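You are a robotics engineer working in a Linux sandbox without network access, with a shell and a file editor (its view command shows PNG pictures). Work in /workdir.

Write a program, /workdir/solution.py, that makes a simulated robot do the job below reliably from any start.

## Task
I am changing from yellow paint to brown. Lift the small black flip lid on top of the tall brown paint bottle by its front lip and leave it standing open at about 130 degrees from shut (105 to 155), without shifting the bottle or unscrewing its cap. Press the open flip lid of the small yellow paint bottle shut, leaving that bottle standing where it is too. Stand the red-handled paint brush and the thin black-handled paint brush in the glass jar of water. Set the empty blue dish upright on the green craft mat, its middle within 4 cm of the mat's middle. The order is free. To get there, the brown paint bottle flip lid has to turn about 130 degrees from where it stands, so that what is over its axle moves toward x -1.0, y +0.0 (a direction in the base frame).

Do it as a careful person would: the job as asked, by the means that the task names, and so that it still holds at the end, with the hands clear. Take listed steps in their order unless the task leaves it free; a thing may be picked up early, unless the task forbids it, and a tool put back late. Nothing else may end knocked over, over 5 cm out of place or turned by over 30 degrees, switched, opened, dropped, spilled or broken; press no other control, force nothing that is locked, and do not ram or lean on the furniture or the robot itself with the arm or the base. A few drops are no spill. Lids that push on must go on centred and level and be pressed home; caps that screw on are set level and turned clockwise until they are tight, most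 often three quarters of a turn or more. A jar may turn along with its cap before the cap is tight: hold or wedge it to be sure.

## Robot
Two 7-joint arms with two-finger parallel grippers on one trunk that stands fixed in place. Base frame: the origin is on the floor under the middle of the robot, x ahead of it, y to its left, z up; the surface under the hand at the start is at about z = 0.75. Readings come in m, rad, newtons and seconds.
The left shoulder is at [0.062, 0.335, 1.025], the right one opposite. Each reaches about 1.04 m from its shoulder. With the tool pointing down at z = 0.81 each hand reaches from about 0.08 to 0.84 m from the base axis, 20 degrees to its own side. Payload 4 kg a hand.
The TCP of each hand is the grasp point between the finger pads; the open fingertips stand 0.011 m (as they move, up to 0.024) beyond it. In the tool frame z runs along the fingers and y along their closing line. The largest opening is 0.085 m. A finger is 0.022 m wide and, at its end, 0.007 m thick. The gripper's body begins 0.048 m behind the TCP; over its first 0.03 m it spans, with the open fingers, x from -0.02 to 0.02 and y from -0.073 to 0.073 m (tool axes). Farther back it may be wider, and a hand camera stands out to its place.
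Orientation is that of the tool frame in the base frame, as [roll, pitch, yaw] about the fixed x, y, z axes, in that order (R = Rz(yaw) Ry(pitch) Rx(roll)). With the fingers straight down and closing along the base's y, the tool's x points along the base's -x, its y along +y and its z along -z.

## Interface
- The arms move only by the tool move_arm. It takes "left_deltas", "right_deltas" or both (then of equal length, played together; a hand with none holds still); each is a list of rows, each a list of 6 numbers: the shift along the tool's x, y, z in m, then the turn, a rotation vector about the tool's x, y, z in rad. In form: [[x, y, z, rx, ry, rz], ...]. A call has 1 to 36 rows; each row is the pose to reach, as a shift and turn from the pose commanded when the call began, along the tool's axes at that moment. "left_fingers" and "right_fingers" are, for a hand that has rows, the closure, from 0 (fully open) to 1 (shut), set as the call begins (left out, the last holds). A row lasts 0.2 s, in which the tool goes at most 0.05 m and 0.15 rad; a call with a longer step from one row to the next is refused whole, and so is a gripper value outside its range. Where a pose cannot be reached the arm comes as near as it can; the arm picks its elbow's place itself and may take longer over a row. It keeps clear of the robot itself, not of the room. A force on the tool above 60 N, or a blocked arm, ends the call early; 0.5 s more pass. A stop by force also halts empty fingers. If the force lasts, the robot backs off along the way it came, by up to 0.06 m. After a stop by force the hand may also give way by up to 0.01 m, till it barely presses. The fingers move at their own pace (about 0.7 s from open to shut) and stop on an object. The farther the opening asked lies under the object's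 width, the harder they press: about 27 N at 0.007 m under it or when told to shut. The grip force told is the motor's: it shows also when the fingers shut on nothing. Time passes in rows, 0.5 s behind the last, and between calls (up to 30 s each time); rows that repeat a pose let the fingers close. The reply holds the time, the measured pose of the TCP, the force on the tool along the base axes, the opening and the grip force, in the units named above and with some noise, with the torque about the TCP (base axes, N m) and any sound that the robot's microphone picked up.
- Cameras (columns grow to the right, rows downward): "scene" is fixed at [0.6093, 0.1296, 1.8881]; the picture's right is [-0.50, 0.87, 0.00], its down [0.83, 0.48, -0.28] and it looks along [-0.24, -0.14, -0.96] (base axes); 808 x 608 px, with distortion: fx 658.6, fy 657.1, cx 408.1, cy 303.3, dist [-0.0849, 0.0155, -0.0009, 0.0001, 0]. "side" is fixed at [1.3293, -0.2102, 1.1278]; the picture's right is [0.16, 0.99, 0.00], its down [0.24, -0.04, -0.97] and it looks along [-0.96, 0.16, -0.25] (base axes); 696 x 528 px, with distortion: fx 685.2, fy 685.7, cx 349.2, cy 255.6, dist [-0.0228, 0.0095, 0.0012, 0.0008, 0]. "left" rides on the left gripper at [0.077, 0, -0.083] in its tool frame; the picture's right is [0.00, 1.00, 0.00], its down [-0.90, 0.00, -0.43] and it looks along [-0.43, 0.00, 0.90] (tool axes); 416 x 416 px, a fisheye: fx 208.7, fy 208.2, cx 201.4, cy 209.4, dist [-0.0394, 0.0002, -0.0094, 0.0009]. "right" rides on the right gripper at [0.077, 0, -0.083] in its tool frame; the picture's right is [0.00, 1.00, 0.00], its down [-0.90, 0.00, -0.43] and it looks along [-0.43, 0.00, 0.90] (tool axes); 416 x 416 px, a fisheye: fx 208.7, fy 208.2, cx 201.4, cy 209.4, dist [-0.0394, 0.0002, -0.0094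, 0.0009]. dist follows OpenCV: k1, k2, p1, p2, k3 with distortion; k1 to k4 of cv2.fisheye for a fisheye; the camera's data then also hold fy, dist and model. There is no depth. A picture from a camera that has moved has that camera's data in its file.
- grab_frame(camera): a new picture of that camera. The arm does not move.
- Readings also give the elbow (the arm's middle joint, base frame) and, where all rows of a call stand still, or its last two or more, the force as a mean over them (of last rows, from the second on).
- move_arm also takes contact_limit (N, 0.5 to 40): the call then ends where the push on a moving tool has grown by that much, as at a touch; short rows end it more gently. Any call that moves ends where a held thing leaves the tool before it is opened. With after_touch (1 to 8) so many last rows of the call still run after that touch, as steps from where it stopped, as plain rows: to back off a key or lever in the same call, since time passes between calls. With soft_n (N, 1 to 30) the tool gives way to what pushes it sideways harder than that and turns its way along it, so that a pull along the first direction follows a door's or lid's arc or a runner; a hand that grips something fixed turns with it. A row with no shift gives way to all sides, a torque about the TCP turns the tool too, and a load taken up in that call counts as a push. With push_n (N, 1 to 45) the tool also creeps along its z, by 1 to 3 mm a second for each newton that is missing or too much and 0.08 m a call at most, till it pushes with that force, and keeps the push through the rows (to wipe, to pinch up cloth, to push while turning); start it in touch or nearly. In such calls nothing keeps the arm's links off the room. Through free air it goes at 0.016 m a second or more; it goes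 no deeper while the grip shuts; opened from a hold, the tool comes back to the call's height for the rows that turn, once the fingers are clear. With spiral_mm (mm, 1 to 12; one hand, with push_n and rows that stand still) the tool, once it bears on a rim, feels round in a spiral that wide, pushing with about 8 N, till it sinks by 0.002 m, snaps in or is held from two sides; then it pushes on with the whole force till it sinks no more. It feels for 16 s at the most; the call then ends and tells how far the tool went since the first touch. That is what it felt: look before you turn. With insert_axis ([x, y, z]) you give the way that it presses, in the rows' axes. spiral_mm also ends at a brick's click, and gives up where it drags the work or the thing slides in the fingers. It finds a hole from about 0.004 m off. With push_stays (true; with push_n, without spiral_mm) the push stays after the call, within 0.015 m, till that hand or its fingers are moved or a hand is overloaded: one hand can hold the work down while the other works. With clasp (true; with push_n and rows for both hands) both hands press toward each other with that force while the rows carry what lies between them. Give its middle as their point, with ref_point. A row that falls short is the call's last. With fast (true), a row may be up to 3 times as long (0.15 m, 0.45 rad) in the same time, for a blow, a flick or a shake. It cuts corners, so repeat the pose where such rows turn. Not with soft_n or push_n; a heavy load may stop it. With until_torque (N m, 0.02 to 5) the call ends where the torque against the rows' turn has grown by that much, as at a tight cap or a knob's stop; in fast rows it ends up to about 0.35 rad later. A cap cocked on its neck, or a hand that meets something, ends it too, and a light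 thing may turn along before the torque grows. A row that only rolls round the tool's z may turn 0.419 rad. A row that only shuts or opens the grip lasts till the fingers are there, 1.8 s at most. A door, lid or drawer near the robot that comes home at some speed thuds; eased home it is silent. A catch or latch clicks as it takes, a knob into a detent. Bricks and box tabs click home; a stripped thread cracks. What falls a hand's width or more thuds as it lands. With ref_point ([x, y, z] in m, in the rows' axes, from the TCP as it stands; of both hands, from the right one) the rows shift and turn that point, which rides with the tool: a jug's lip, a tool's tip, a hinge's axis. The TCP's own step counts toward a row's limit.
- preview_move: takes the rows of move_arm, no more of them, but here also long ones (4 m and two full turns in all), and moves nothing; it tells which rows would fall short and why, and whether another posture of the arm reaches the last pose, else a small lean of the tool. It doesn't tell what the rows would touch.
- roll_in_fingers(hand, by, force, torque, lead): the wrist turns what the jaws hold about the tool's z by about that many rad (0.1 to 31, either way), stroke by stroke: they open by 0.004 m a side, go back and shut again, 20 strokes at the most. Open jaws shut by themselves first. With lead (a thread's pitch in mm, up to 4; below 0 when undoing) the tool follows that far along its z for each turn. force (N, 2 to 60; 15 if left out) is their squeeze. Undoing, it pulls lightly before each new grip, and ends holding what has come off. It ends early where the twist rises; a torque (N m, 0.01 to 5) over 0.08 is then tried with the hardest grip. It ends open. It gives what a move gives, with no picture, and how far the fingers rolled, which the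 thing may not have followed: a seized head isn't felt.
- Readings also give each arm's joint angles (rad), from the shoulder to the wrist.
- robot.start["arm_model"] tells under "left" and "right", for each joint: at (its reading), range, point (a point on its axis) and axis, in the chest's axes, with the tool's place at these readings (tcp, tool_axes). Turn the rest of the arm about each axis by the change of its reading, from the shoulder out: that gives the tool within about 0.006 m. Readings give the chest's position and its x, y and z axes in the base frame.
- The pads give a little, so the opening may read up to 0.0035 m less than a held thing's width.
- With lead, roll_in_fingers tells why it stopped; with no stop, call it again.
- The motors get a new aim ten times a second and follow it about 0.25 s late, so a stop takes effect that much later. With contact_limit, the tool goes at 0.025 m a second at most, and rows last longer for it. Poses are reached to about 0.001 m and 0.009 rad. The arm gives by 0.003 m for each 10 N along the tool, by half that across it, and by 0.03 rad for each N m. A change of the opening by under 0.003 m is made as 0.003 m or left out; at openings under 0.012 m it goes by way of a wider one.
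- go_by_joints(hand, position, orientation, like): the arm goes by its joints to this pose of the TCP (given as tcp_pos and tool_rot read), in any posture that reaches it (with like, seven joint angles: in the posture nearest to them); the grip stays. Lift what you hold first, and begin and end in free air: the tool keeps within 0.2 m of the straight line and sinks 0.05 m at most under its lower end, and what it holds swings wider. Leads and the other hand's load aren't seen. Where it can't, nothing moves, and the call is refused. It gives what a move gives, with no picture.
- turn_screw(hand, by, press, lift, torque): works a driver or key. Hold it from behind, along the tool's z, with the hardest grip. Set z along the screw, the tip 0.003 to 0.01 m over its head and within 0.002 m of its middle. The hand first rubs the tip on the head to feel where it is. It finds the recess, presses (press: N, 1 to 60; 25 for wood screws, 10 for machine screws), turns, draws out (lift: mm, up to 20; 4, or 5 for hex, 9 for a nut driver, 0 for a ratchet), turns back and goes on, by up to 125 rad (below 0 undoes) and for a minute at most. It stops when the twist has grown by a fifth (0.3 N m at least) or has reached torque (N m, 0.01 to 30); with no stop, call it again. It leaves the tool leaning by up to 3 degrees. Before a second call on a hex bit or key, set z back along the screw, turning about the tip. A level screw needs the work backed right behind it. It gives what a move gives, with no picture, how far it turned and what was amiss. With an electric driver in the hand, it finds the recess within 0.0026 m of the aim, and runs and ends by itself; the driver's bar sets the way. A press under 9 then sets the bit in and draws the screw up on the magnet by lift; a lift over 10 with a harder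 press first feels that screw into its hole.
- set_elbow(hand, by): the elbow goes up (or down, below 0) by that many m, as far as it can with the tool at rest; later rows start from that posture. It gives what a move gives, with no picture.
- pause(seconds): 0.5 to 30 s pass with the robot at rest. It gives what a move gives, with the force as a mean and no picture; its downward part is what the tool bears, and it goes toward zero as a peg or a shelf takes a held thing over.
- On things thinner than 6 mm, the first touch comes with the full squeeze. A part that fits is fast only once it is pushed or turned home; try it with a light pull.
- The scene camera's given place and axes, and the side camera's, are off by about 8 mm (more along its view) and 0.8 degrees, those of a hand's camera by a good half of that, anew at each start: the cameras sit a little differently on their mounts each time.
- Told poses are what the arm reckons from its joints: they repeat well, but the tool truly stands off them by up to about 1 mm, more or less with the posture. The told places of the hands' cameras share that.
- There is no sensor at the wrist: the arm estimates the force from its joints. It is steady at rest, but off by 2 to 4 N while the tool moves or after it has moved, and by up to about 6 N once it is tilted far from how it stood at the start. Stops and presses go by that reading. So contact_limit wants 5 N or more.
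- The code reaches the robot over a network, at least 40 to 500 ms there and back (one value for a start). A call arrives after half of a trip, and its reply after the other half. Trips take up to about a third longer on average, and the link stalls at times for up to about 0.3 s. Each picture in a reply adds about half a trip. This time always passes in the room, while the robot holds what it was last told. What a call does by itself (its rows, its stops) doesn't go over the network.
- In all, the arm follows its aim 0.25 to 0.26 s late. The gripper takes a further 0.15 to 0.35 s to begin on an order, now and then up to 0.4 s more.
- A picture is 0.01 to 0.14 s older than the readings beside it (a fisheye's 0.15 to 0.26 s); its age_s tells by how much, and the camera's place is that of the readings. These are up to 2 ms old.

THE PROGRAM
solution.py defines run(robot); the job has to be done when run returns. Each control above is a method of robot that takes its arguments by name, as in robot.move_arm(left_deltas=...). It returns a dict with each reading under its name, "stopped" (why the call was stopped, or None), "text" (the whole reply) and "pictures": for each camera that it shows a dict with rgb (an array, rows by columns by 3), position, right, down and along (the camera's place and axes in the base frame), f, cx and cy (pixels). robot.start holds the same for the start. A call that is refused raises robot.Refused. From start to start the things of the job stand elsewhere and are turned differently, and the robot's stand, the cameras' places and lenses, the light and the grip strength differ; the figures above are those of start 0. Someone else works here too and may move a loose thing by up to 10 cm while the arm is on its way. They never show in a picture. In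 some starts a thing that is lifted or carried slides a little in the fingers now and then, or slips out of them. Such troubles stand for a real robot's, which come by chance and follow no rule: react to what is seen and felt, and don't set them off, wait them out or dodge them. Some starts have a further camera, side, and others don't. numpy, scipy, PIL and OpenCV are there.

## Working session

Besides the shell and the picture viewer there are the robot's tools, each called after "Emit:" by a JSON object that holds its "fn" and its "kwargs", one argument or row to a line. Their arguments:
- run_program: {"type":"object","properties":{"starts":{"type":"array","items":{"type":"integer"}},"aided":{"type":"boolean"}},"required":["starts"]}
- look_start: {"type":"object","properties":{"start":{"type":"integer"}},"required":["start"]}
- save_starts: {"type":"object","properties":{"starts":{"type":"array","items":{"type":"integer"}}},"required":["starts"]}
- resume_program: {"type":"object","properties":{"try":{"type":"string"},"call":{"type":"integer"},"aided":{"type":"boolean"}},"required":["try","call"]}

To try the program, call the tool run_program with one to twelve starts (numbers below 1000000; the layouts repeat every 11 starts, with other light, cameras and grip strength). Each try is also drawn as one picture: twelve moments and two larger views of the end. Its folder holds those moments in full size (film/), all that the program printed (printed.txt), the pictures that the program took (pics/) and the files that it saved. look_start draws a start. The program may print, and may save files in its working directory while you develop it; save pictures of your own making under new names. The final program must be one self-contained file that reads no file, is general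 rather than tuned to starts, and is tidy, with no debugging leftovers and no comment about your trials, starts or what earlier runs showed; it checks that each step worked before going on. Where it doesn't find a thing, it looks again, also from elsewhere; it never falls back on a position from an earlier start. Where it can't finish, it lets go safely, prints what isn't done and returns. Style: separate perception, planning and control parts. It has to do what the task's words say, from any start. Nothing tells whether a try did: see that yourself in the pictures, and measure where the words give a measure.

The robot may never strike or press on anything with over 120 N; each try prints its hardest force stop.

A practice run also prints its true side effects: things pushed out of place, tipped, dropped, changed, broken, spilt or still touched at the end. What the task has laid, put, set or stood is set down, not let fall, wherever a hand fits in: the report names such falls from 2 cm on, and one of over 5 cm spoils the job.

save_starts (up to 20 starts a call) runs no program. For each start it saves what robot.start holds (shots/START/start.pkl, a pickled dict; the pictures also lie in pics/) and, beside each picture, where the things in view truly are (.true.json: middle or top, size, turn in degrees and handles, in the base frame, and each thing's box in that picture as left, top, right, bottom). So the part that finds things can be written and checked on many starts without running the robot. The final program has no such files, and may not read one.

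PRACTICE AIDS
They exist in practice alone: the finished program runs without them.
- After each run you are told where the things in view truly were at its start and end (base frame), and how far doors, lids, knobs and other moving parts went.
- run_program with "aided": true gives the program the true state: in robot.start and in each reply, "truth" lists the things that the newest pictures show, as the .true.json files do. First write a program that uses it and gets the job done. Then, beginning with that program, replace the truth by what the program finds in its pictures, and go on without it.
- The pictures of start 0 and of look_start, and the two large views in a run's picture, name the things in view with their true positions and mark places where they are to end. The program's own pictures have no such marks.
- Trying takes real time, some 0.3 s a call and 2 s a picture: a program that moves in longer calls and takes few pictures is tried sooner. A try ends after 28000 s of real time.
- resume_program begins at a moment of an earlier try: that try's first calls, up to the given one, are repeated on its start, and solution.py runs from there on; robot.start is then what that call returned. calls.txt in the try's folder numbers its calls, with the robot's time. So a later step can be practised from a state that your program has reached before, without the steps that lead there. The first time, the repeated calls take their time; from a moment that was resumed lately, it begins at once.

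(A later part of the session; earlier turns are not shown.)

```bash
cd /workdir; wc -l src/*.py; cat src/a_geometry.py src/c_kin.py src/c_plan.py
```

```text
  124 src/a_geometry.py
  269 src/b_view.py
  265 src/b_wfind.py
  187 src/b_xbrush.py
   89 src/c_kin.py
  286 src/c_plan.py
  179 src/d_control.py
  319 src/e_job.py
 1718 total
"""Changing from yellow paint to brown at a craft table.

Opens the brown bottle's flip lid, shuts the yellow bottle's, sets the blue dish on the green mat
and stands the red and the black brush in the water jar.

Parts: geometry, perception (pictures to things), planning (things to poses), control (poses to
robot calls) and the job, which looks, acts and checks for each step. Lengths are in m.
"""
import itertools
import warnings
from contextlib import contextmanager
from dataclasses import dataclass, replace
from functools import partial

import cv2
import numpy as np
from scipy import ndimage
from scipy.optimize import least_squares, minimize
from scipy.spatial import cKDTree
from scipy.spatial.transform import Rotation

# ======================================================================================
# Geometry
# ======================================================================================

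UP = np.array([0.0, 0.0, 1.0])
SIDE = {"left": 1, "right": -1}
OTHER = {"left": "right", "right": "left"}
FULL_OPENING = 0.085
rad = np.radians


def norm(v):
    return np.linalg.norm(v, axis=-1)


def unit(v):
    v = np.asarray(v, float)
    return v / np.maximum(norm(v), 1e-12)[..., None]


def heading(angle):
    """The level unit vector at this angle from the base's x."""
    return np.stack([np.cos(angle), np.sin(angle), np.zeros_like(angle, float)], -1)


def bearing(v):
    return float(np.arctan2(v[1], v[0]))


def at_height(p, z):
    return np.array([p[0], p[1], z], float)


def apart(a, b):
    """Distance in plan."""
    return norm(np.asarray(a)[..., :2] - np.asarray(b)[..., :2])


def turn(vector):
    return cv2.Rodrigues(np.asarray(vector, float))[0]


def turn_vector(R):
    return Rotation.from_matrix(R).as_rotvec()


def pose(position, R):
    T = np.eye(4)
    T[:3, :3], T[:3, 3] = R, position
    return T


def frame(z, x):
    """The rotation with this z axis and its x axis as near to x as can be."""
    z = unit(z)
    x = unit(np.asarray(x, float) - z * np.dot(x, z))
    return np.column_stack([x, np.cross(z, x), z])


def tool(azimuth, tilt=0.0, roll=0.0):
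    """Fingers down, leaning toward the azimuth by tilt; unrolled, the camera is on the other side."""
    ahead = heading(azimuth)
    z = ahead * np.sin(tilt) - UP * np.cos(tilt)
    return frame(z, -ahead * np.cos(tilt) - UP * np.sin(tilt)) @ turn([0, 0, roll])


def carry(T, points):
    return np.asarray(points) @ T[:3, :3].T + T[:3, 3]


def shifted(T, by):
    return pose(T[:3, 3] + by, T[:3, :3])


def backed(T, by):
    return shifted(T, -by * T[:3, 2])


def putting(local, point, R):
    """The pose with rotation R that puts a point of the tool frame on a point of the base frame."""
    return pose(point - R @ np.asarray(local, float), R)


def through(poses, step, swing):
    """Evenly spaced poses along the way through these poses, the first left out."""
    out = []
    for A, B in zip(poses, poses[1:]):
        shift, spin = B[:3, 3] - A[:3, 3], turn_vector(A[:3, :3].T @ B[:3, :3])
        count = max(1, int(np.ceil(max(norm(shift) / step, norm(spin) / swing))))
        out += [pose(A[:3, 3] + shift * k, A[:3, :3] @ turn(spin * k)) for k in np.arange(1, count + 1) / count]
    return out


def circle(centre, radius, count=24):
    return np.asarray(centre) + radius * heading(np.arange(count) * 2 * np.pi / count)


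def fingertip(opening):
    """How far the fingertips stand beyond the TCP."""
    return 0.011 + 0.057 * (np.sqrt(1 - ((opening / 2 - 0.006) / 0.057) ** 2) - 0.768)



# ======================================================================================
# Planning
# ======================================================================================

WRIST = 0.31
ARM_SPAN = 0.728
OVERHEAD = 0.24
FINGER = 0.007
RELEASE = 0.025
BERTH = 0.018
HANDLE = np.arange(0.124, 0.1561, 0.004)
NECK = np.arange(0.036, 0.0761, 0.004)

# For the left hand, mirrored for the right: where the camera is, where it looks, the tool's azimuth.
SURVEY = [
    ((0.32, 0.36), (0.50, 0.30), 90), ((0.30, 0.10), (0.45, 0.15), 40), ((0.50, 0.02), (0.52, 0.18), 90),
    ((0.48, 0.24), (0.48, 0.24), 110), ((0.68, 0.14), (0.68, 0.14), 150), ((0.72, 0.36), (0.72, 0.36), 190),
    ((0.52, 0.36), (0.66, 0.30), 240), ((0.50, 0.48), (0.50, 0.32), 130),
]


class Kinematics:
    """An arm's joints, solved with the elbow on top."""

    FREE = [0, 1, 3, 4, 5, 6]

    def __init__(self, start, hand):
        model = start["arm_model"][hand]
        chest = pose(start["chest position"], np.transpose(start["chest axes"]))
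        self.zero = np.array(model["at"])
        self.low, self.high = np.transpose(model["range"])
        self.points = carry(chest, model["point"])
        self.axes = unit(np.array(model["axis"]) @ chest[:3, :3].T)
        self.tool = chest @ pose(model["tcp"], frame(model["tool_axes"][2], model["tool_axes"][0]))
        self.shoulder = self.points[1]

    def forward(self, joints):
        """The tool's pose, and each joint's point and axis."""
        R, t = np.eye(3), np.zeros(3)
        points, axes = np.empty((7, 3)), np.empty((7, 3))
        for i, angle in enumerate(joints - self.zero):
            points[i], axes[i] = R @ self.points[i] + t, R @ self.axes[i]
            R = R @ turn(self.axes[i] * angle)
            t = points[i] - R @ self.points[i]
        return pose(t, R) @ self.tool, points, axes

    def spans(self, T):
        return 0.25 < norm(backed(T, WRIST)[:3, 3] - self.shoulder) < ARM_SPAN

    def spanned(self, T):
        """The pose, moved toward the shoulder or from it as little as the arm's length needs."""
        inward = unit(at_height(self.shoulder - backed(T, WRIST)[:3, 3], 0))
        options = (shifted(T, inward * by) for by in sorted(np.arange(-25, 50) / 100, key=abs))
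        return next(filter(self.spans, options), T)

    def solve(self, T, joints):
        """The joint angles for a pose, found from these on and not held to their ranges, or None."""
        joints = joints.copy()
        for _ in range(60):
            now, points, axes = self.forward(joints)
            error = np.r_[T[:3, 3] - now[:3, 3], 0.3 * turn_vector(T[:3, :3] @ now[:3, :3].T)]
            if norm(error) < 1e-3:
                return joints
            J = np.vstack([np.cross(axes, now[:3, 3] - points).T, 0.3 * axes.T])[:, self.FREE]
            step = np.linalg.solve(J.T @ J + 1e-4 * np.eye(6), J.T @ error)
            joints[self.FREE] += step / max(1.0, np.abs(step).max() / 0.4)
        return None

    def posture(self, poses, near):
        """(joint angles at the first pose, least room to a joint's end along the way), or None."""
        if not all(self.spans(T) for T in poses):
            return None
        facing = bearing(backed(poses[0], WRIST)[:3, 3] - self.shoulder) * self.axes[0, 2]
        track = [np.array([facing, 0.6, 0, 1.4, 0, 1.1, 0])]
        for T in [poses[0]] + through(poses, 0.08, 0.2):
            track.append(self.solve(T, track[-1]))
            if track[-1] is None:
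                return None
        track, options = np.array(track[1:]), []
        if len(track) > 1 and np.abs(np.diff(track, axis=0)).max() > 1.0:
            return None
        for q in (track, track * [1, 1, 1, 1, 1, -1, 1] + [0, 0, 0, 0, np.pi, 0, np.pi]):
            q = q - 2 * np.pi * np.round((q.min(0) + q.max(0)) / (4 * np.pi))
            room = np.minimum(q - self.low, self.high - q).min()
            options.append((min(room, 0.3) - 0.02 * np.abs(q[0] - near).sum(), room, q[0]))
        _, room, joints = max(options, key=lambda option: option[0])
        return (joints, room) if room > 0.03 else None


def hand_spheres(opening):
    """Spheres (x, y, z, radius) in the tool's frame that cover the hand and the wrist."""
    tip, half = fingertip(opening), opening / 2
    finger = [(x, half + 0.003, tip - back, 0.005) for x in (-0.006, 0.006) for back in (0.005, 0.014, 0.023)]
    finger += [(0, half + 0.01, tip - 0.04, 0.013), (0, 0.025 + 0.75 * half, tip - 0.055, 0.016),
               (0, 0.044 + 0.3 * half, -0.062, 0.02), (0, 0.035, -0.08, 0.025), (0.055, 0.025, -0.16, 0.026)]
    body = [(0, 0, -0.075, 0.03), (0, 0, -0.11, 0.04), (-0.04, 0, -0.11, 0.022), (0.05, 0, -0.11, 0.025),
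            (0.081, 0, -0.108, 0.025)] + [(0, 0, z, 0.05) for z in np.arange(-0.15, -0.32, -0.04)]
    return np.vstack([finger, np.multiply(finger, [1, -1, 1, 1]), body])


def laden(opening, load):
    """The hand's spheres with small ones on these points of the tool's frame."""
    return np.vstack([hand_spheres(opening), np.column_stack([load, np.full(len(load), 0.005)])])


def overhead(T, table):
    """The pose, raised till the hand is over everything on the table."""
    spheres = hand_spheres(FULL_OPENING)
    lowest = (carry(T, spheres[:, :3])[:, 2] - spheres[:, 3]).min()
    return shifted(T, UP * max(table + OVERHEAD - lowest, 0))


def parked(hand, table):
    return pose([0.25, SIDE[hand] * 0.62, table + 0.33], tool(SIDE[hand] * rad(170)))


def survey_poses(hand, table, aside=(0, 0, 0)):
    mirror, poses = np.array([1, SIDE[hand], 1]), []
    for eye, target, azimuth in SURVEY:
        eye, target = (at_height(eye, table + 0.36) + aside) * mirror, at_height(target, table) * mirror
        poses.append(putting(CAMERA[:3, 3], eye, frame(target - eye, -heading(SIDE[hand] * rad(azimuth)))))
    return poses


def close_poses(hand, point, height):
    """Four poses from which the camera looks down on a point."""
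    s = SIDE[hand]
    eyes = at_height(point, height) + [[0, s * 0.06, 0], [-0.07, -s * 0.05, 0], [0, 0, 0], [0.07, -s * 0.05, 0]]
    return [putting(CAMERA[:3, 3], eye, tool(s * rad(110))) for eye in eyes]


def swung(A, B, yaw):
    """Poses from A to B that get there by turning this far about the vertical."""
    rest = turn_vector(A[:3, :3].T @ turn(-yaw * UP) @ B[:3, :3])
    return [pose(A[:3, 3] + k * (B[:3, 3] - A[:3, 3]), turn(k * yaw * UP) @ A[:3, :3] @ turn(k * rest))
            for k in np.linspace(0, 1, 2 + int(abs(yaw) / 0.5))]


@dataclass
class Leg:
    """Poses to go through, the spheres that ride with the tool, and the room wanted round them."""
    poses: list
    spheres: np.ndarray
    room: float


@dataclass
class Way:
    """One way for a hand to do something, as legs by name."""
    hand: str
    cost: float
    legs: dict

    def __getitem__(self, name):
        return self.legs[name].poses

    @property
    def poses(self):
        return [T for leg in self.legs.values() for T in leg.poses]

    def surfaces(self):
        """Points on the hand all along the way."""
        outward = np.vstack([np.eye(3), -np.eye(3), unit(list(itertools.product((1, -1), repeat=3)))])
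        return np.vstack([carry(T, (leg.spheres[:, None, :3] + leg.spheres[:, None, 3:] * outward).reshape(-1, 3))
                          for leg in self.legs.values() for T in leg.poses])

    def resembles(self, other):
        ends = [(self.poses[i], other.poses[i]) for i in (0, -1)]
        return self.hand == other.hand and all(norm(turn_vector(A[:3, :3].T @ B[:3, :3])) < 0.35 for A, B in ends)


def by_cost(cost, *choices):
    """All combinations of the choices as (cost, combination), the cheapest first."""
    return sorted(((cost(*option), option) for option in itertools.product(*choices)), key=lambda pair: pair[0])


def choose(ways, surfaces, table, kinematics, failed):
    """Of ways in order of cost, the one in reach whose cost and lack of room together are least, or None."""
    tree = cKDTree(surfaces)

    def lack(leg):
        centres = np.array([carry(T, leg.spheres[:, :3]) for T in leg.poses[:1] + through(leg.poses, 0.015, 0.12)])
        radii, distance = leg.spheres[:, 3], tree.query(centres, distance_upper_bound=0.09)[0]
        gap = (np.where(radii > 0.01, np.minimum(distance, centres[..., 2] - table), distance) - radii).min()
        return max(leg.room - gap, 0) + 3 * max(-gap, 0)

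    best, least = None, 0.15
    for way in ways:
        if way.cost >= least:
            break
        if not all(map(kinematics[way.hand].spans, way.poses)):
            continue
        total = way.cost + 0.02 * sum(map(way.resembles, failed))
        for leg in way.legs.values():
            total += lack(leg) if total < least else 0
        if total < least and kinematics[way.hand].posture(way.poses, np.zeros(7)):
            best, least = way, total
    return best


def nearer_hand(point):
    return "left" if point[1] > 0 else "right"


def shutting_ways(bottle):
    """The side of the shut fingers sweeps the lid over from behind; then their tips press it home."""
    ahead, spheres = heading(bottle.front), hand_spheres(0)
    edges = [bottle.on_lid([0.021, 0, bottle.LID], swing) for swing in rad(np.arange(105, 9, -5))]
    lid = bottle.on_lid([[0.027, 0, 0], [0.027, 0, bottle.LID]], max(bottle.swing, rad(105)))
    behind = at_height(lid[1] - ahead * 0.009, min(edges[0][2], lid[:, 2].max() - 0.005))
    home = bottle.foot + ahead * 0.008 + UP * (bottle.cap_top - 0.004)

    def price(hand, azimuth, lean):
        return 0.02 * (hand != nearer_hand(home)) + 0.01 * (1 + SIDE[hand] * np.sin(azimuth)) + abs(lean) / 20

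    for cost, (hand, azimuth, lean) in by_cost(price, SIDE, bottle.front + rad([90, -90]), rad([0, 12, -12])):
        R = tool(azimuth, lean)
        over, start, *sweep, end = (putting([0, 0, fingertip(0)], point - ahead * FINGER, R)
                                    for point in [behind + UP * 0.06, behind, *edges, home])
        yield Way(hand, cost, {"approach": Leg([over, start], spheres, 0.01), "sweep": Leg(sweep, spheres, 0.005),
                               "press": Leg([end], spheres, 0.005)})


def lifting_ways(bottle, deeper):
    """A level finger slides up the cap's front and lifts the lip; then it goes under the lid and round the hinge."""
    ahead, cap, spheres = heading(bottle.front), bottle.cap_radius, hand_spheres(FULL_OPENING)
    swings = rad(np.linspace(30, 122, 16))
    arc = zip(0.022 * np.cos(swings) - bottle.hinge, 0.022 * np.sin(swings) + 0.0065 * ramp(swings, rad(60), rad(90)))
    bearing_on = cap - 0.0017 - deeper
    edges = {
        "approach": [(cap + 0.012, -0.003, 0.06), (cap + 0.012, -0.003, 0), (cap + 0.006, -0.003, 0)],
        "touch": [(bearing_on, -0.003, 0)],
        "lift": [(bearing_on, 0.012, 0), (cap - 0.005, 0.0155, 0), (cap + 0.004, 0.0145, 0)],
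        "swing": [(cap + 0.004, 0.0105, 0), (0.007, 0.0105, 0)] + [(x, z, 0) for x, z in arc],
        "leave": [(0, 0.039, 0), (0, 0.05, 0.1)],
    }
    for cost, (hand, side) in by_cost(lambda hand, side: 0.005 * (side != SIDE[hand]), SIDE, (1, -1)):
        R = tool(bottle.front - side * np.pi / 2, np.pi / 2, side * np.pi / 2)
        edge = R.T @ (-ahead * 0.011 - UP * FULL_OPENING / 2) + [0, 0, fingertip(FULL_OPENING) - 0.014]

        def placed(x, z, back):
            return backed(putting(edge, bottle.foot + ahead * x + UP * (bottle.cap_top + z), R), back)

        legs = {name: Leg([placed(*point) for point in points], spheres, 0.005) for name, points in edges.items()}
        yield Way(hand, cost, legs)


def holding_ways(bottle, hand, toward):
    """A hand takes the bottle by its body, its fingers pointing about this way."""
    spheres = hand_spheres(2 * bottle.radius + BERTH)
    choices = by_cost(lambda off, tilt: abs(off) / 60 + abs(tilt - rad(78)) / 30, rad(np.arange(-90, 91, 6)), rad([78, 66, 86]))
    for cost, (off, tilt) in choices:
        grasp = putting([0, 0, 0.005], bottle.foot + UP * (bottle.shoulder - 0.015), tool(toward + off, tilt, np.pi))
        yield Way(hand, cost, {"approach": Leg([backed(grasp, 0.08), grasp], spheres, 0.01)})


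def dish_ways(dish, goal):
    """The fingers take the dish across its rim and carry it level, as low as is clear."""
    spheres, hold = hand_spheres(FULL_OPENING), UP * (Dish.HEIGHT - 0.001)
    choices = by_cost(lambda hand, tilt, azimuth, roll, twist, rise: tilt / 60 + abs(twist) / 100 + rise / 10,
                      SIDE, rad([0, 15, 30, 40]), rad(np.arange(0, 360, 15)), (0, np.pi), rad([0, 45, -45]), (0.06, 0.1, 0.14, 0.2))
    for cost, (hand, tilt, azimuth, roll, twist, rise) in choices:
        grasp, place = pose(dish.foot + hold, tool(azimuth, tilt, roll)), pose(goal + hold, tool(azimuth + twist, tilt, roll))
        lifted, over = shifted(grasp, UP * rise), shifted(place, UP * rise)
        load = (circle(-hold, Dish.radius - 0.005, 10) + UP * 0.005) @ grasp[:3, :3]
        yield Way(hand, cost, {
            "approach": Leg([backed(grasp, 0.1), grasp], spheres, 0.008), "lift": Leg([grasp, lifted], spheres, 0.005),
            "carry": Leg([lifted, over], laden(FULL_OPENING, load), 0.025),
            "lower": Leg([over, place], spheres, 0.005), "leave": Leg([place, backed(place, 0.07)], spheres, 0.005),
        })


@dataclass
class Pinch:
    """Where to take a lying brush: how far from its tip, the opening, the offset to its left, and the slack left."""
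    along: float
    opening: float
    offset: float
    slack: float


def best_pinch(brush, places, rooms):
    """The place with most slack for the fingers; of equally roomy ones, that nearest the brush's middle."""
    slacks = np.minimum(rooms - FINGER, 0.012)
    best = np.argmax(np.minimum(slacks.min(0), 0.009) - 0.005 * np.abs(places - brush.length / 2))
    faces = brush.girth(places[best]) + np.maximum(slacks[:, best], 0.002) / 2
    faces[faces.argmax()] += max(0.013 - faces.sum(), 0)
    return Pinch(places[best], faces.sum(), (faces[0] - faces[1]) / 2, slacks[:, best].min())


def brush_frame(brush, fingers):
    return pose(brush.tip, frame(brush.axis, fingers))


def holding(held, brush, fingers):
    """The tool's pose that puts a brush given in the tool's frame on one in the base frame."""
    return brush_frame(brush, fingers) @ np.linalg.inv(brush_frame(held, UP))


def pinched(brush, pinch):
    """The brush in the tool's frame, its longer part on the camera's side."""
    side = 1.0 if pinch.along > brush.length / 2 else -1.0
    return replace(brush, tip=np.array([side * pinch.along, 0, fingertip(0.006) - Brush.LYING]), axis=np.array([-side, 0, 0]))


def pinch_pose(brush, pinch, kinematics):
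    """Fingers down beside the brush, leaning about it as little as the arm's length needs."""
    aside = unit(np.cross(UP, brush.axis))
    outward = aside * np.sign(aside @ (brush.foot - kinematics.shoulder))
    for lean in rad([0, 4, 8, 14]):
        T = shifted(holding(pinched(brush, pinch), brush, outward * np.tan(lean) - UP), aside * pinch.offset)
        if kinematics.spans(backed(T, 0.08)):
            break
    return T


def taking_legs(grasp, pinch, lifted):
    return {"approach": Leg([backed(grasp, 0.08), grasp], hand_spheres(pinch.opening), -1),
            "lift": Leg([shifted(grasp, UP * 0.03), lifted], hand_spheres(0.006), 0.005)}


def standing_ways(brush, pinch, jar, kinematics):
    """The brush goes level to over the jar, swings bristles down and goes in, leaning as it will rest."""
    held = pinched(brush, pinch)
    spheres = laden(0.006, held.at(np.arange(0.005, brush.length, 0.012)))
    start = {hand: pinch_pose(brush, pinch, kinematics[hand]) for hand in SIDE}

    def price(hand, yaw, lean, aside, rise):
        return 0.03 * (hand != nearer_hand(jar.foot)) + abs(yaw) / 600 + (rad(22) - lean) / 30 + abs(aside) / 4 + rise / 15

    for cost, (hand, yaw, lean, aside, rise) in by_cost(price, SIDE, rad(np.arange(-270, 271, 15)), rad([22, 15]),
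                                                        (0, 0.008, -0.008, 0.013, -0.013), (0, 0.04, 0.08)):
        grasp, ahead = start[hand], heading(bearing(brush.axis) + yaw)
        lifted = kinematics[hand].spanned(pose(at_height(grasp[:3, 3], jar.foot[2] + 0.18 + rise), grasp[:3, :3]))
        level = putting(CAMERA[:3, 3], jar.foot + UP * (0.29 + rise), tool(bearing(ahead)))
        mouth = jar.mouth + np.cross(UP, ahead) * aside
        floor = at_height(mouth, jar.foot[2] + Jar.FLOOR) - ahead * np.sqrt(0.019 ** 2 - aside ** 2)
        over, entry, end = (holding(held, replace(brush, tip=tip, axis=UP * np.cos(lean) + ahead * np.sin(lean)), ahead)
                            for tip in (mouth + UP * (0.03 + rise), mouth, floor))
        yield Way(hand, cost, taking_legs(grasp, pinch, lifted) | {
            "carry": Leg(swung(lifted, level, yaw), spheres, 0.02), "swing": Leg([level, over], spheres, 0.012),
            "lower": Leg([over, entry, end], spheres, 0.005),
            "leave": Leg([end, backed(end, 0.06)], hand_spheres(RELEASE), 0.012),
        })


def laying_ways(brush, pinch, scene, kinematics):
    """The brush is laid on bare table among the job's things, where its handle can be taken."""
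    hand, held = nearer_hand(scene.things["jar"].foot), pinched(brush, pinch)
    spheres = laden(0.006, held.at(np.arange(0.005, brush.length, 0.012)))
    grasp = pinch_pose(brush, pinch, kinematics[hand])
    bounds = cv2.convexHull(np.array([thing.foot[:2] for thing in scene.things.values() if thing], np.float32))
    spots = [spot for spot in Plan(*WORKSPACE, 0.015).points(scene.table + Brush.LYING).reshape(-1, 3)
             if cv2.pointPolygonTest(bounds, spot[:2].tolist(), True) > -0.05 and scene.bare_round(spot[None]) > 0.012]
    along = np.arange(0, brush.length + 0.001, 0.01)
    wanted = np.where((along > HANDLE[0] - 0.012) | (np.abs(along - pinch.along) < 0.012), 0.026, 0.014)

    def laid(spot, yaw):
        axis = heading(bearing(brush.axis) + yaw)
        return replace(brush, tip=spot - axis * brush.length / 2, axis=axis)

    def price(spot, yaw, rise):
        lack = np.maximum(wanted - scene.bare_round(laid(spot, yaw).at(along)), 0).max()
        return 3 * lack + apart(spot, brush.foot) / 40 + abs(yaw) / 400 + rise / 20

    for cost, (spot, yaw, rise) in by_cost(price, spots, rad(np.arange(-165, 181, 15)), (0.06, 0.14, 0.2)):
        place = holding(held, laid(spot, yaw), -UP)
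        lifted, over = kinematics[hand].spanned(shifted(grasp, UP * rise)), shifted(place, UP * rise)
        again = [shifted(place, laid(spot, yaw).axis * (HANDLE[0] - pinch.along) + UP * z) for z in (0.08, 0.01)]
        yield Way(hand, cost, taking_legs(grasp, pinch, lifted) | {
            "carry": Leg(swung(lifted, over, yaw), spheres, 0.02), "lower": Leg([over, shifted(place, UP * 0.01)], spheres, 0.012),
            "leave": Leg([backed(place, 0.06)] + again, hand_spheres(RELEASE), 0.012),
        })
```

```bash
cd /workdir; cat src/d_control.py
```

```text
# ======================================================================================
# Control
# ======================================================================================


class Fault(Exception):
    """Something went other than planned; the step is to be looked at and tried again."""


class Lost(Fault):
    """A thing isn't to be seen anywhere."""


@contextmanager
def noted(doing):
    """A fault in this block is told and passed over."""
    try:
        yield
    except Fault as fault:
        print(f"{doing}: {fault}")


class Arm:
    """One arm with its hand and camera."""

    def __init__(self, robot, hand, readings):
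        self.robot, self.hand, self.readings = robot, hand, readings
        self.kinematics, self.lens = Kinematics(robot.start, hand), Lens()
        self.trail = []
        self.opened = FULL_OPENING

    def read(self, name):
        return np.array(self.readings[f"{self.hand}_{name}"])

    @property
    def pose(self):
        return pose(self.read("tcp_pos"), Rotation.from_euler("xyz", self.read("tool_rot")).as_matrix())

    def call(self, name, **arguments):
        try:
            reply = getattr(self.robot, name)(**arguments)
        except self.robot.Refused as refusal:
            raise Fault(f"{name} was refused: {refusal}") from None
        self.readings.update(reply)
        return reply

    def rows(self, poses):
        steps = np.linalg.inv(self.pose) @ np.array(poses)
        return {f"{self.hand}_deltas": [np.r_[T[:3, 3], turn_vector(T[:3, :3])].tolist() for T in steps]}

    def is_at(self, T, within=0.008):
        off = np.linalg.inv(self.pose) @ T
        return norm(off[:3, 3]) < within and norm(turn_vector(off[:3, :3])) < 8 * within

    def play(self, poses, step, **options):
        """Goes through the poses; returns why it was stopped, if it was."""
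        path = through([self.pose] + poses, step, min(6 * step, 0.12))
        for first in range(0, len(path), 24):
            part = path[first:first + 24]
            reply = self.call("move_arm", **self.rows(part), **options)
            stopped = reply["stopped"]
            if self.trail and stopped and "left the tool" in reply["text"]:
                self.trail = []
                raise Fault("what the hand held has slipped out")
            if self.trail:
                self.trail += [self.pose] if stopped else part
            if stopped:
                return stopped
            if not self.is_at(part[-1]):
                raise Fault("the arm fell short")
        return None

    def move(self, poses, step=0.03, guard=None):
        """A move on which nothing is to be met, or nothing harder than the guard in N."""
        stopped = self.play(poses, step, **({"contact_limit": guard} if guard else {}))
        if stopped:
            raise Fault(f"the hand was stopped: {stopped}")

    def feel(self, poses, force, step=0.002):
        """A slow move that ends at a touch; returns whether there was one."""
        return bool(self.play(poses, step, contact_limit=force))

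    def lean(self, by):
        """Shifts the arm's aim; where something is in the way, the arm's give turns that into a push."""
        count = 1 + int(norm(by) / 0.004)
        if self.call("move_arm", **self.rows([shifted(self.pose, by * (k + 1) / count) for k in range(count)]))["stopped"]:
            raise Fault("the hand was stopped")

    def pry(self, rise):
        """Pulls upward, harder step by step, till the hand has risen so far; returns the hardest pull in N."""
        height, rest, pulls = self.pose[2, 3], self.read("force")[2], []
        while len(pulls) < 12:
            self.lean(UP * 0.003)
            pulls.append(rest - self.read("force")[2])
            if self.pose[2, 3] > height + rise:
                return max(pulls)
        raise Fault("what the hand pulls at doesn't give")

    def grip(self, opening):
        """Sets the fingers and returns the opening that they came to."""
        self.call("move_arm", **self.rows([self.pose] * 2), **{f"{self.hand}_fingers": float(1 - opening / FULL_OPENING)})
        return float(self.read("grip_width"))

    def take(self, least, most):
        """Shuts the fingers on a thing of about this width."""
        self.opened = float(self.read("grip_width"))
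        width = self.grip(max(least - 0.006, 0))
        if not least < width < most:
            self.grip(self.opened)
            raise Fault(f"the fingers came to {width:.3f} m, which isn't the thing's width")
        self.trail = [self.pose]

    def release(self, opening):
        self.trail = []
        self.grip(opening)

    def look(self):
        self.call("pause", seconds=0.5)
        return View(self.call("grab_frame", camera=self.hand)["pictures"][self.hand], self.lens, self.pose[:3, 3])

    def reaches(self, poses):
        path = through([self.pose] + poses, 0.1, 0.4)
        path = [path[i] for i in np.unique(np.linspace(0, len(path) - 1, 36).round().astype(int))]
        return "fall short" not in self.call("preview_move", **self.rows(path))["text"]

    def rise(self, table):
        above = overhead(self.pose, table)
        if not self.is_at(above):
            self.move([self.kinematics.spanned(above)])

    def swing(self, T, joints):
        with warnings.catch_warnings():
            warnings.simplefilter("ignore")
            angles = Rotation.from_matrix(T[:3, :3]).as_euler("xyz")
        self.call("go_by_joints", hand=self.hand, position=T[:3, 3].tolist(), orientation=angles.tolist(),
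                  like=joints.tolist())

    def travel(self, poses, table):
        """Goes over everything to the first of the poses, in a posture that suits them all."""
        above = self.kinematics.spanned(overhead(poses[0], table))
        posture = self.kinematics.posture([above] + poses, self.read("joint angles"))
        if posture is None:
            raise Fault("no posture reaches there")
        self.rise(table)
        try:
            self.swing(above, posture[0])
        except Fault:
            self.swing(parked(self.hand, table), posture[0])
            self.swing(above, posture[0])
        if not self.is_at(above) or len(poses) > 1 and not self.reaches(poses):
            raise Fault("the way is out of reach")
        if not self.is_at(poses[0]):
            self.move(poses[:1])

    def put_back(self):
        """Takes what the hand holds back the way it came, and lets go where it was taken."""
        start, trail = self.trail[0], self.trail[1:]
        back = [T for T in reversed(trail) if norm(T[:3, 3] - start[:3, 3]) > 0.025]
        if back:
            self.move(back + [shifted(start, UP * 0.02)])
        if not self.is_at(start, 0.003):
            self.feel([shifted(start, -UP * 0.004)], 6)
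        self.release(self.opened)

    def withdraw(self, table):
        """Lets go safely, backs off along the fingers and rises."""
        if self.trail:
            with noted("Putting back"):
                self.put_back()
        if self.trail:
            with noted("Setting down"):
                self.feel([shifted(self.pose, -UP * (self.pose[2, 3] - table))], 6, 0.005)
            with noted("Letting go"):
                self.release(self.opened)
        if not self.is_at(overhead(self.pose, table - 0.05)):
            with noted("Backing off"):
                self.move([backed(self.pose, 0.05)])
        with noted("Rising"):
            self.rise(table)
```

```bash
cd /workdir; cat src/e_job.py
```

```text
# ======================================================================================
# The job
# ======================================================================================

TABLE = 0.75
ATTEMPTS = 6
PATIENCE = 3000
HOLD_OFF = 20
ANY_FRONT = rad(np.arange(0, 360, 15))


class Job:
    """Each step has a check, which looks, and an action, which is tried till the check holds."""

    def __init__(self, robot):
        self.readings = dict(robot.start)
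        self.arms = {hand: Arm(robot, hand, self.readings) for hand in SIDE}
        self.kinematics = {hand: arm.kinematics for hand, arm in self.arms.items()}
        self.scene = None
        self.recent = {}
        self.way, self.failed = None, []
        self.lifts = self.missed_pinches = 0
        self.steps = {
            "shut the yellow bottle's lid": (self.yellow_is_shut, partial(self.shut_lid, "yellow bottle")),
            "set the dish on the mat": (self.dish_is_on_mat, self.move_dish),
            "open the brown bottle's lid": (self.brown_is_open, self.open_brown),
            **{f"stand the {name} in the jar": (partial(self.is_standing, name), partial(self.stand_brush, name))
               for name in ("red brush", "black brush")},
        }

    @property
    def table(self):
        return self.scene.table if self.scene else TABLE

    # ---- getting about and looking

    def park(self, hand):
        if not self.arms[hand].is_at(parked(hand, self.table), 0.02):
            self.arms[hand].travel([parked(hand, self.table)], self.table)

    def withdraw(self):
        for arm in self.arms.values():
            arm.withdraw(self.table)

    def look(self, arm):
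        view = arm.look()
        if self.scene:
            self.scene.mosaic.match(view)
        return view

    def look_from(self, hand, poses):
        """Views from those of the poses that the arm can get to."""
        arm, views = self.arms[hand], []
        self.park(OTHER[hand])
        if arm.read("grip_width") < FULL_OPENING - 0.003:
            arm.grip(FULL_OPENING)
        for T in map(arm.kinematics.spanned, poses):
            with noted("Taking a view"):
                if views and norm(turn_vector(T[:3, :3].T @ arm.pose[:3, :3])) < 0.1:
                    arm.move([T])
                else:
                    arm.travel([T], self.table)
                views.append(self.look(arm))
        if len(views) < 2:
            raise Fault("the camera can't get there")
        return views

    def survey(self, aside=(0, 0, 0)):
        return [view for hand in SIDE for view in self.look_from(hand, survey_poses(hand, self.table, aside))]

    def find(self, name, near=None):
        """Looks closely where a thing was, then all over the table; keeps what it finds and returns the close views."""
        things, finder = self.scene.things, FINDERS[name]
        if name in self.recent:
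            return self.recent[name]
        near = things[name].foot if near is None and things[name] else near
        searches = [(0.03, 0.03, 0), (-0.02, -0.02, -0.03)]
        for _ in range(5):
            thing = None
            if near is not None:
                height = self.table + (0.34 if name in ("jar", "mat") else 0.295)
                views = self.look_from(nearer_hand(near), close_poses(nearer_hand(near), near, height))
                thing = finder(views, self.table, near, 0.2)
                if thing and apart(thing.foot, near) < 0.04:
                    things[name], self.recent[name] = thing, views
                    return views
            if thing is None and not searches:
                break
            thing = thing or finder(self.survey(searches.pop(0)), self.table, *WORKSPACE)
            near = thing.foot if thing else None
        raise Lost(f"the {name} isn't found")

    def plan(self, ways, without, beside=None):
        surfaces = np.vstack([self.scene.surfaces(without)] + ([beside.surfaces()] if beside else []))
        way = choose(ways, surfaces, self.table, self.kinematics, self.failed)
        if way is None:
            raise Fault(f"there is no clear way to handle the {without}")
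        return way

    def begin(self, way, opening=FULL_OPENING):
        """Takes the way's hand to its first pose and returns the arm."""
        arm, self.way = self.arms[way.hand], way
        if abs(arm.read("grip_width") - opening) > 0.003:
            arm.grip(opening)
        arm.travel(way.poses, self.table)
        return arm

    # ---- the lids

    def lid_swing(self, name, fronts):
        views = self.find(name)
        bottle = fit_lid(self.scene.things[name], views, fronts)
        if bottle is None:
            raise Fault(f"the {name}'s lid doesn't show plainly")
        self.scene.things[name] = bottle
        return np.degrees(bottle.swing)

    @contextmanager
    def steadied(self, name, way, toward, opening, down):
        """Brings both hands to a bottle; the other one holds it down while the way's arm, which is yielded, works."""
        bottle = self.scene.things[name]
        width = 2 * bottle.radius
        steadying = self.plan(holding_ways(bottle, OTHER[way.hand], toward), name, beside=way)
        self.park(way.hand)
        holder, worker = self.begin(steadying, width + BERTH), self.begin(way, opening)
        outlines = Outlines([self.look(holder), self.look(worker)], bottle.foot + UP * bottle.cap_top, 0.045, blackness)
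        if outlines.crops and outlines.shares(bottle.top()[:1]).max() < 0.45:
            raise Fault(f"the {name} has moved")
        self.way = steadying
        holder.move(steadying["approach"][1:], 0.005, guard=8)
        holder.take(width - 0.006, width + 0.004)
        self.way = None
        holder.lean(-UP * down)
        try:
            yield worker
        finally:
            worker.withdraw(self.table)
            holder.lean(UP * down)
        holder.release(width + BERTH)

    def yellow_is_shut(self):
        return self.lid_swing("yellow bottle", ANY_FRONT) < 8

    def shut_lid(self, name):
        way = self.plan(shutting_ways(self.scene.things[name]), name)
        with self.steadied(name, way, bearing(way.poses[0][:3, 0]), opening=0, down=0.003) as arm:
            arm.move(way["approach"][1:], 0.005, guard=8)
            arm.feel(way["sweep"], 12, 0.003)
            for force in (8, 16):
                if "click" not in arm.readings["text"]:
                    arm.feel(way["press"], force, 0.001)

    def brown_is_open(self):
        return 112 < self.lid_swing("brown bottle", ANY_FRONT) < 148

    def open_brown(self):
        name = "brown bottle"
        bottle = self.scene.things[name]
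        if bottle.swing > rad(130):
            return self.shut_lid(name)
        way = self.plan(lifting_ways(bottle, deeper=0.0012 * min(self.lifts, 2)), name)
        toward = bearing(-way.poses[0][:3, 2]) - SIDE[way.hand] * rad(HOLD_OFF)
        with self.steadied(name, way, toward, opening=FULL_OPENING, down=0.012) as arm:
            arm.move(way["approach"][1:], 0.005, guard=8)
            try:
                if bottle.swing < rad(35):
                    self.lifts += 1
                    arm.feel(way["touch"], 8, 0.001)
                    if arm.pry(0.011) < 5 and bottle.swing < rad(6):
                        raise Fault("the finger missed the lip")
                    arm.move(way["lift"], 0.002, guard=12)
                arm.move(way["swing"], 0.002, guard=12)
            except Fault:
                arm.lean(heading(bottle.front) * 0.025)
                raise
            arm.move(way["leave"], 0.01)

    # ---- the dish

    def dish_is_on_mat(self):
        self.find("mat")
        self.find("dish")
        return apart(self.scene.things["dish"].foot, self.scene.things["mat"].foot) < 0.025

    def move_dish(self):
        dish, mat = self.scene.things["dish"], self.scene.things["mat"]
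        way = self.plan(dish_ways(dish, mat.foot + UP * Mat.HEIGHT), "dish")
        self.park(OTHER[way.hand])
        arm = self.begin(way)
        outlines = Outlines([self.look(arm)], dish.foot + UP * 0.02, 0.06, blueness)
        if outlines.crops and outlines.shares(dish.solids())[0] < 0.7:
            raise Fault("the dish has moved")
        arm.move(way["approach"][1:], 0.005, guard=7)
        arm.take(2 * Dish.radius - 0.006, 2 * Dish.radius + 0.004)
        place = way["lower"][-1]
        self.carry("dish", arm, way["lift"][1:] + way["carry"][1:] + [shifted(place, UP * 0.025)])
        if not arm.feel([shifted(place, -UP * 0.008)], 5):
            raise Fault("the dish met no mat")
        arm.release(FULL_OPENING)
        self.scene.things["dish"] = Dish(mat.foot)

    def carry(self, name, arm, poses, step=0.025):
        """Moves with a thing in the hand; if it slips out, it is looked for under the hand."""
        try:
            arm.move(poses, step)
        finally:
            if not arm.trail:
                thing = self.scene.things[name]
                self.scene.things[name] = thing.shifted(at_height(arm.pose[:3, 3] - thing.foot, 0))

    # ---- the brushes

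    def is_standing(self, name):
        views = self.find("jar")
        brush = find_standing(BRUSHES[name], views, self.scene.things["jar"])
        if brush:
            self.scene.things[name] = brush
        return brush is not None

    def stand_brush(self, name):
        views, brush = self.find(name), self.scene.things[name]
        pinch = best_pinch(brush, HANDLE, finger_room(brush, views, HANDLE))
        if pinch.slack < 0.0035 + 0.002 * self.missed_pinches:
            at_neck = best_pinch(brush, NECK, finger_room(brush, views, NECK))
            if at_neck.slack > pinch.slack:
                return self.lay_clear(name, at_neck)
        jar = self.scene.things["jar"]
        way = self.plan(standing_ways(brush, pinch, jar, self.kinematics), name)
        arm, held = self.take_brush(name, way, pinch)
        self.carry(name, arm, way["lift"] + way["carry"][1:])
        seen = find_jar([self.look(arm)], self.table, jar.foot, 0.12)
        if seen and apart(seen.foot, jar.foot) > 0.008:
            raise Fault("the jar has moved")
        self.carry(name, arm, way["swing"][1:])
        self.look(arm)
        over, entry, end = (T @ brush_frame(pinched(brush, pinch), UP) @ np.linalg.inv(brush_frame(held, UP)) for T in way["lower"])
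        arm.feel([over, entry, shifted(end, -UP * 0.006)], 5, 0.004)
        if arm.pose[2, 3] > end[2, 3] + 0.025:
            raise Fault("the brush met something on its way into the jar")
        arm.release(RELEASE)

    def take_brush(self, name, way, pinch):
        """Takes a lying brush; returns the arm and the brush in the tool's frame."""
        self.park(OTHER[way.hand])
        arm = self.begin(way)
        view = self.look(arm)
        brush = fit_brush(self.scene.things[name], [view])
        if brush_score(brush, [view]) < 0.3:
            raise Fault(f"the {name} has moved")
        places = np.array([pinch.along])
        pinch = best_pinch(brush, places, finger_room(brush, [view], places))
        grasp = pinch_pose(brush, pinch, arm.kinematics)
        arm.grip(pinch.opening)
        arm.move([backed(grasp, 0.025)], 0.015)
        arm.feel([backed(grasp, -0.007)], 5)
        held = brush.moved(np.linalg.inv(arm.pose))
        if held.at(pinch.along)[2] > fingertip(pinch.opening) - 0.0015:
            self.missed_pinches += 1
            raise Fault("a finger came down on something")
        arm.take(0.002, 0.013)
        return arm, replace(held, tip=held.tip * [1, 0, 1], axis=unit(held.axis * [1, 0, 1]))

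    def lay_clear(self, name, pinch):
        """Takes a brush whose handle is hemmed in by its neck, and lays it where the handle is free."""
        way = self.plan(laying_ways(self.scene.things[name], pinch, self.scene, self.kinematics), name)
        arm, held = self.take_brush(name, way, pinch)
        place = way["lower"][-1]
        self.carry(name, arm, way["lift"] + way["carry"][1:] + [shifted(place, UP * 0.012)])
        if not arm.feel([shifted(place, -UP * 0.018)], 5):
            raise Fault("the brush met no table")
        self.scene.things[name] = held.moved(arm.pose)
        arm.release(0.016)

    # ---- the whole

    def complete(self, step):
        """Tries a step till its check holds; returns how many tries that took, or None if it never held."""
        check, act = self.steps[step]
        self.failed, self.missed_pinches = [], 0
        for attempt in range(ATTEMPTS + 1):
            self.way = None
            try:
                if check():
                    return attempt
                if attempt == ATTEMPTS or self.readings["time"] > PATIENCE:
                    return None
                act()
            except Fault as fault:
                print(f"Trying to {step}: {fault}")
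                if isinstance(fault, Lost):
                    return None
                self.failed += [self.way] if self.way else []
            self.recent = {}
            self.withdraw()
        return None

    def run(self):
        """Goes through the steps, and again till a round finds nothing to do; returns those not done."""
        undone, given_up = list(self.steps), []
        try:
            self.scene = Scene(self.survey(), self.table)
            for _ in range(4):
                tries = {step: self.complete(step) for step in self.steps if given_up.count(step) < 2}
                given_up += [step for step in tries if tries[step] is None]
                undone = [step for step in self.steps if tries.get(step) is None]
                if all(count == 0 for count in tries.values()):
                    break
            for hand in SIDE:
                self.park(hand)
        except Fault as fault:
            print(f"Stopped: {fault}")
        finally:
            self.withdraw()
        return undone


def run(robot):
    undone = Job(robot).run()
    print("Not done: " + "; ".join(undone) if undone else "The job is done.")
```

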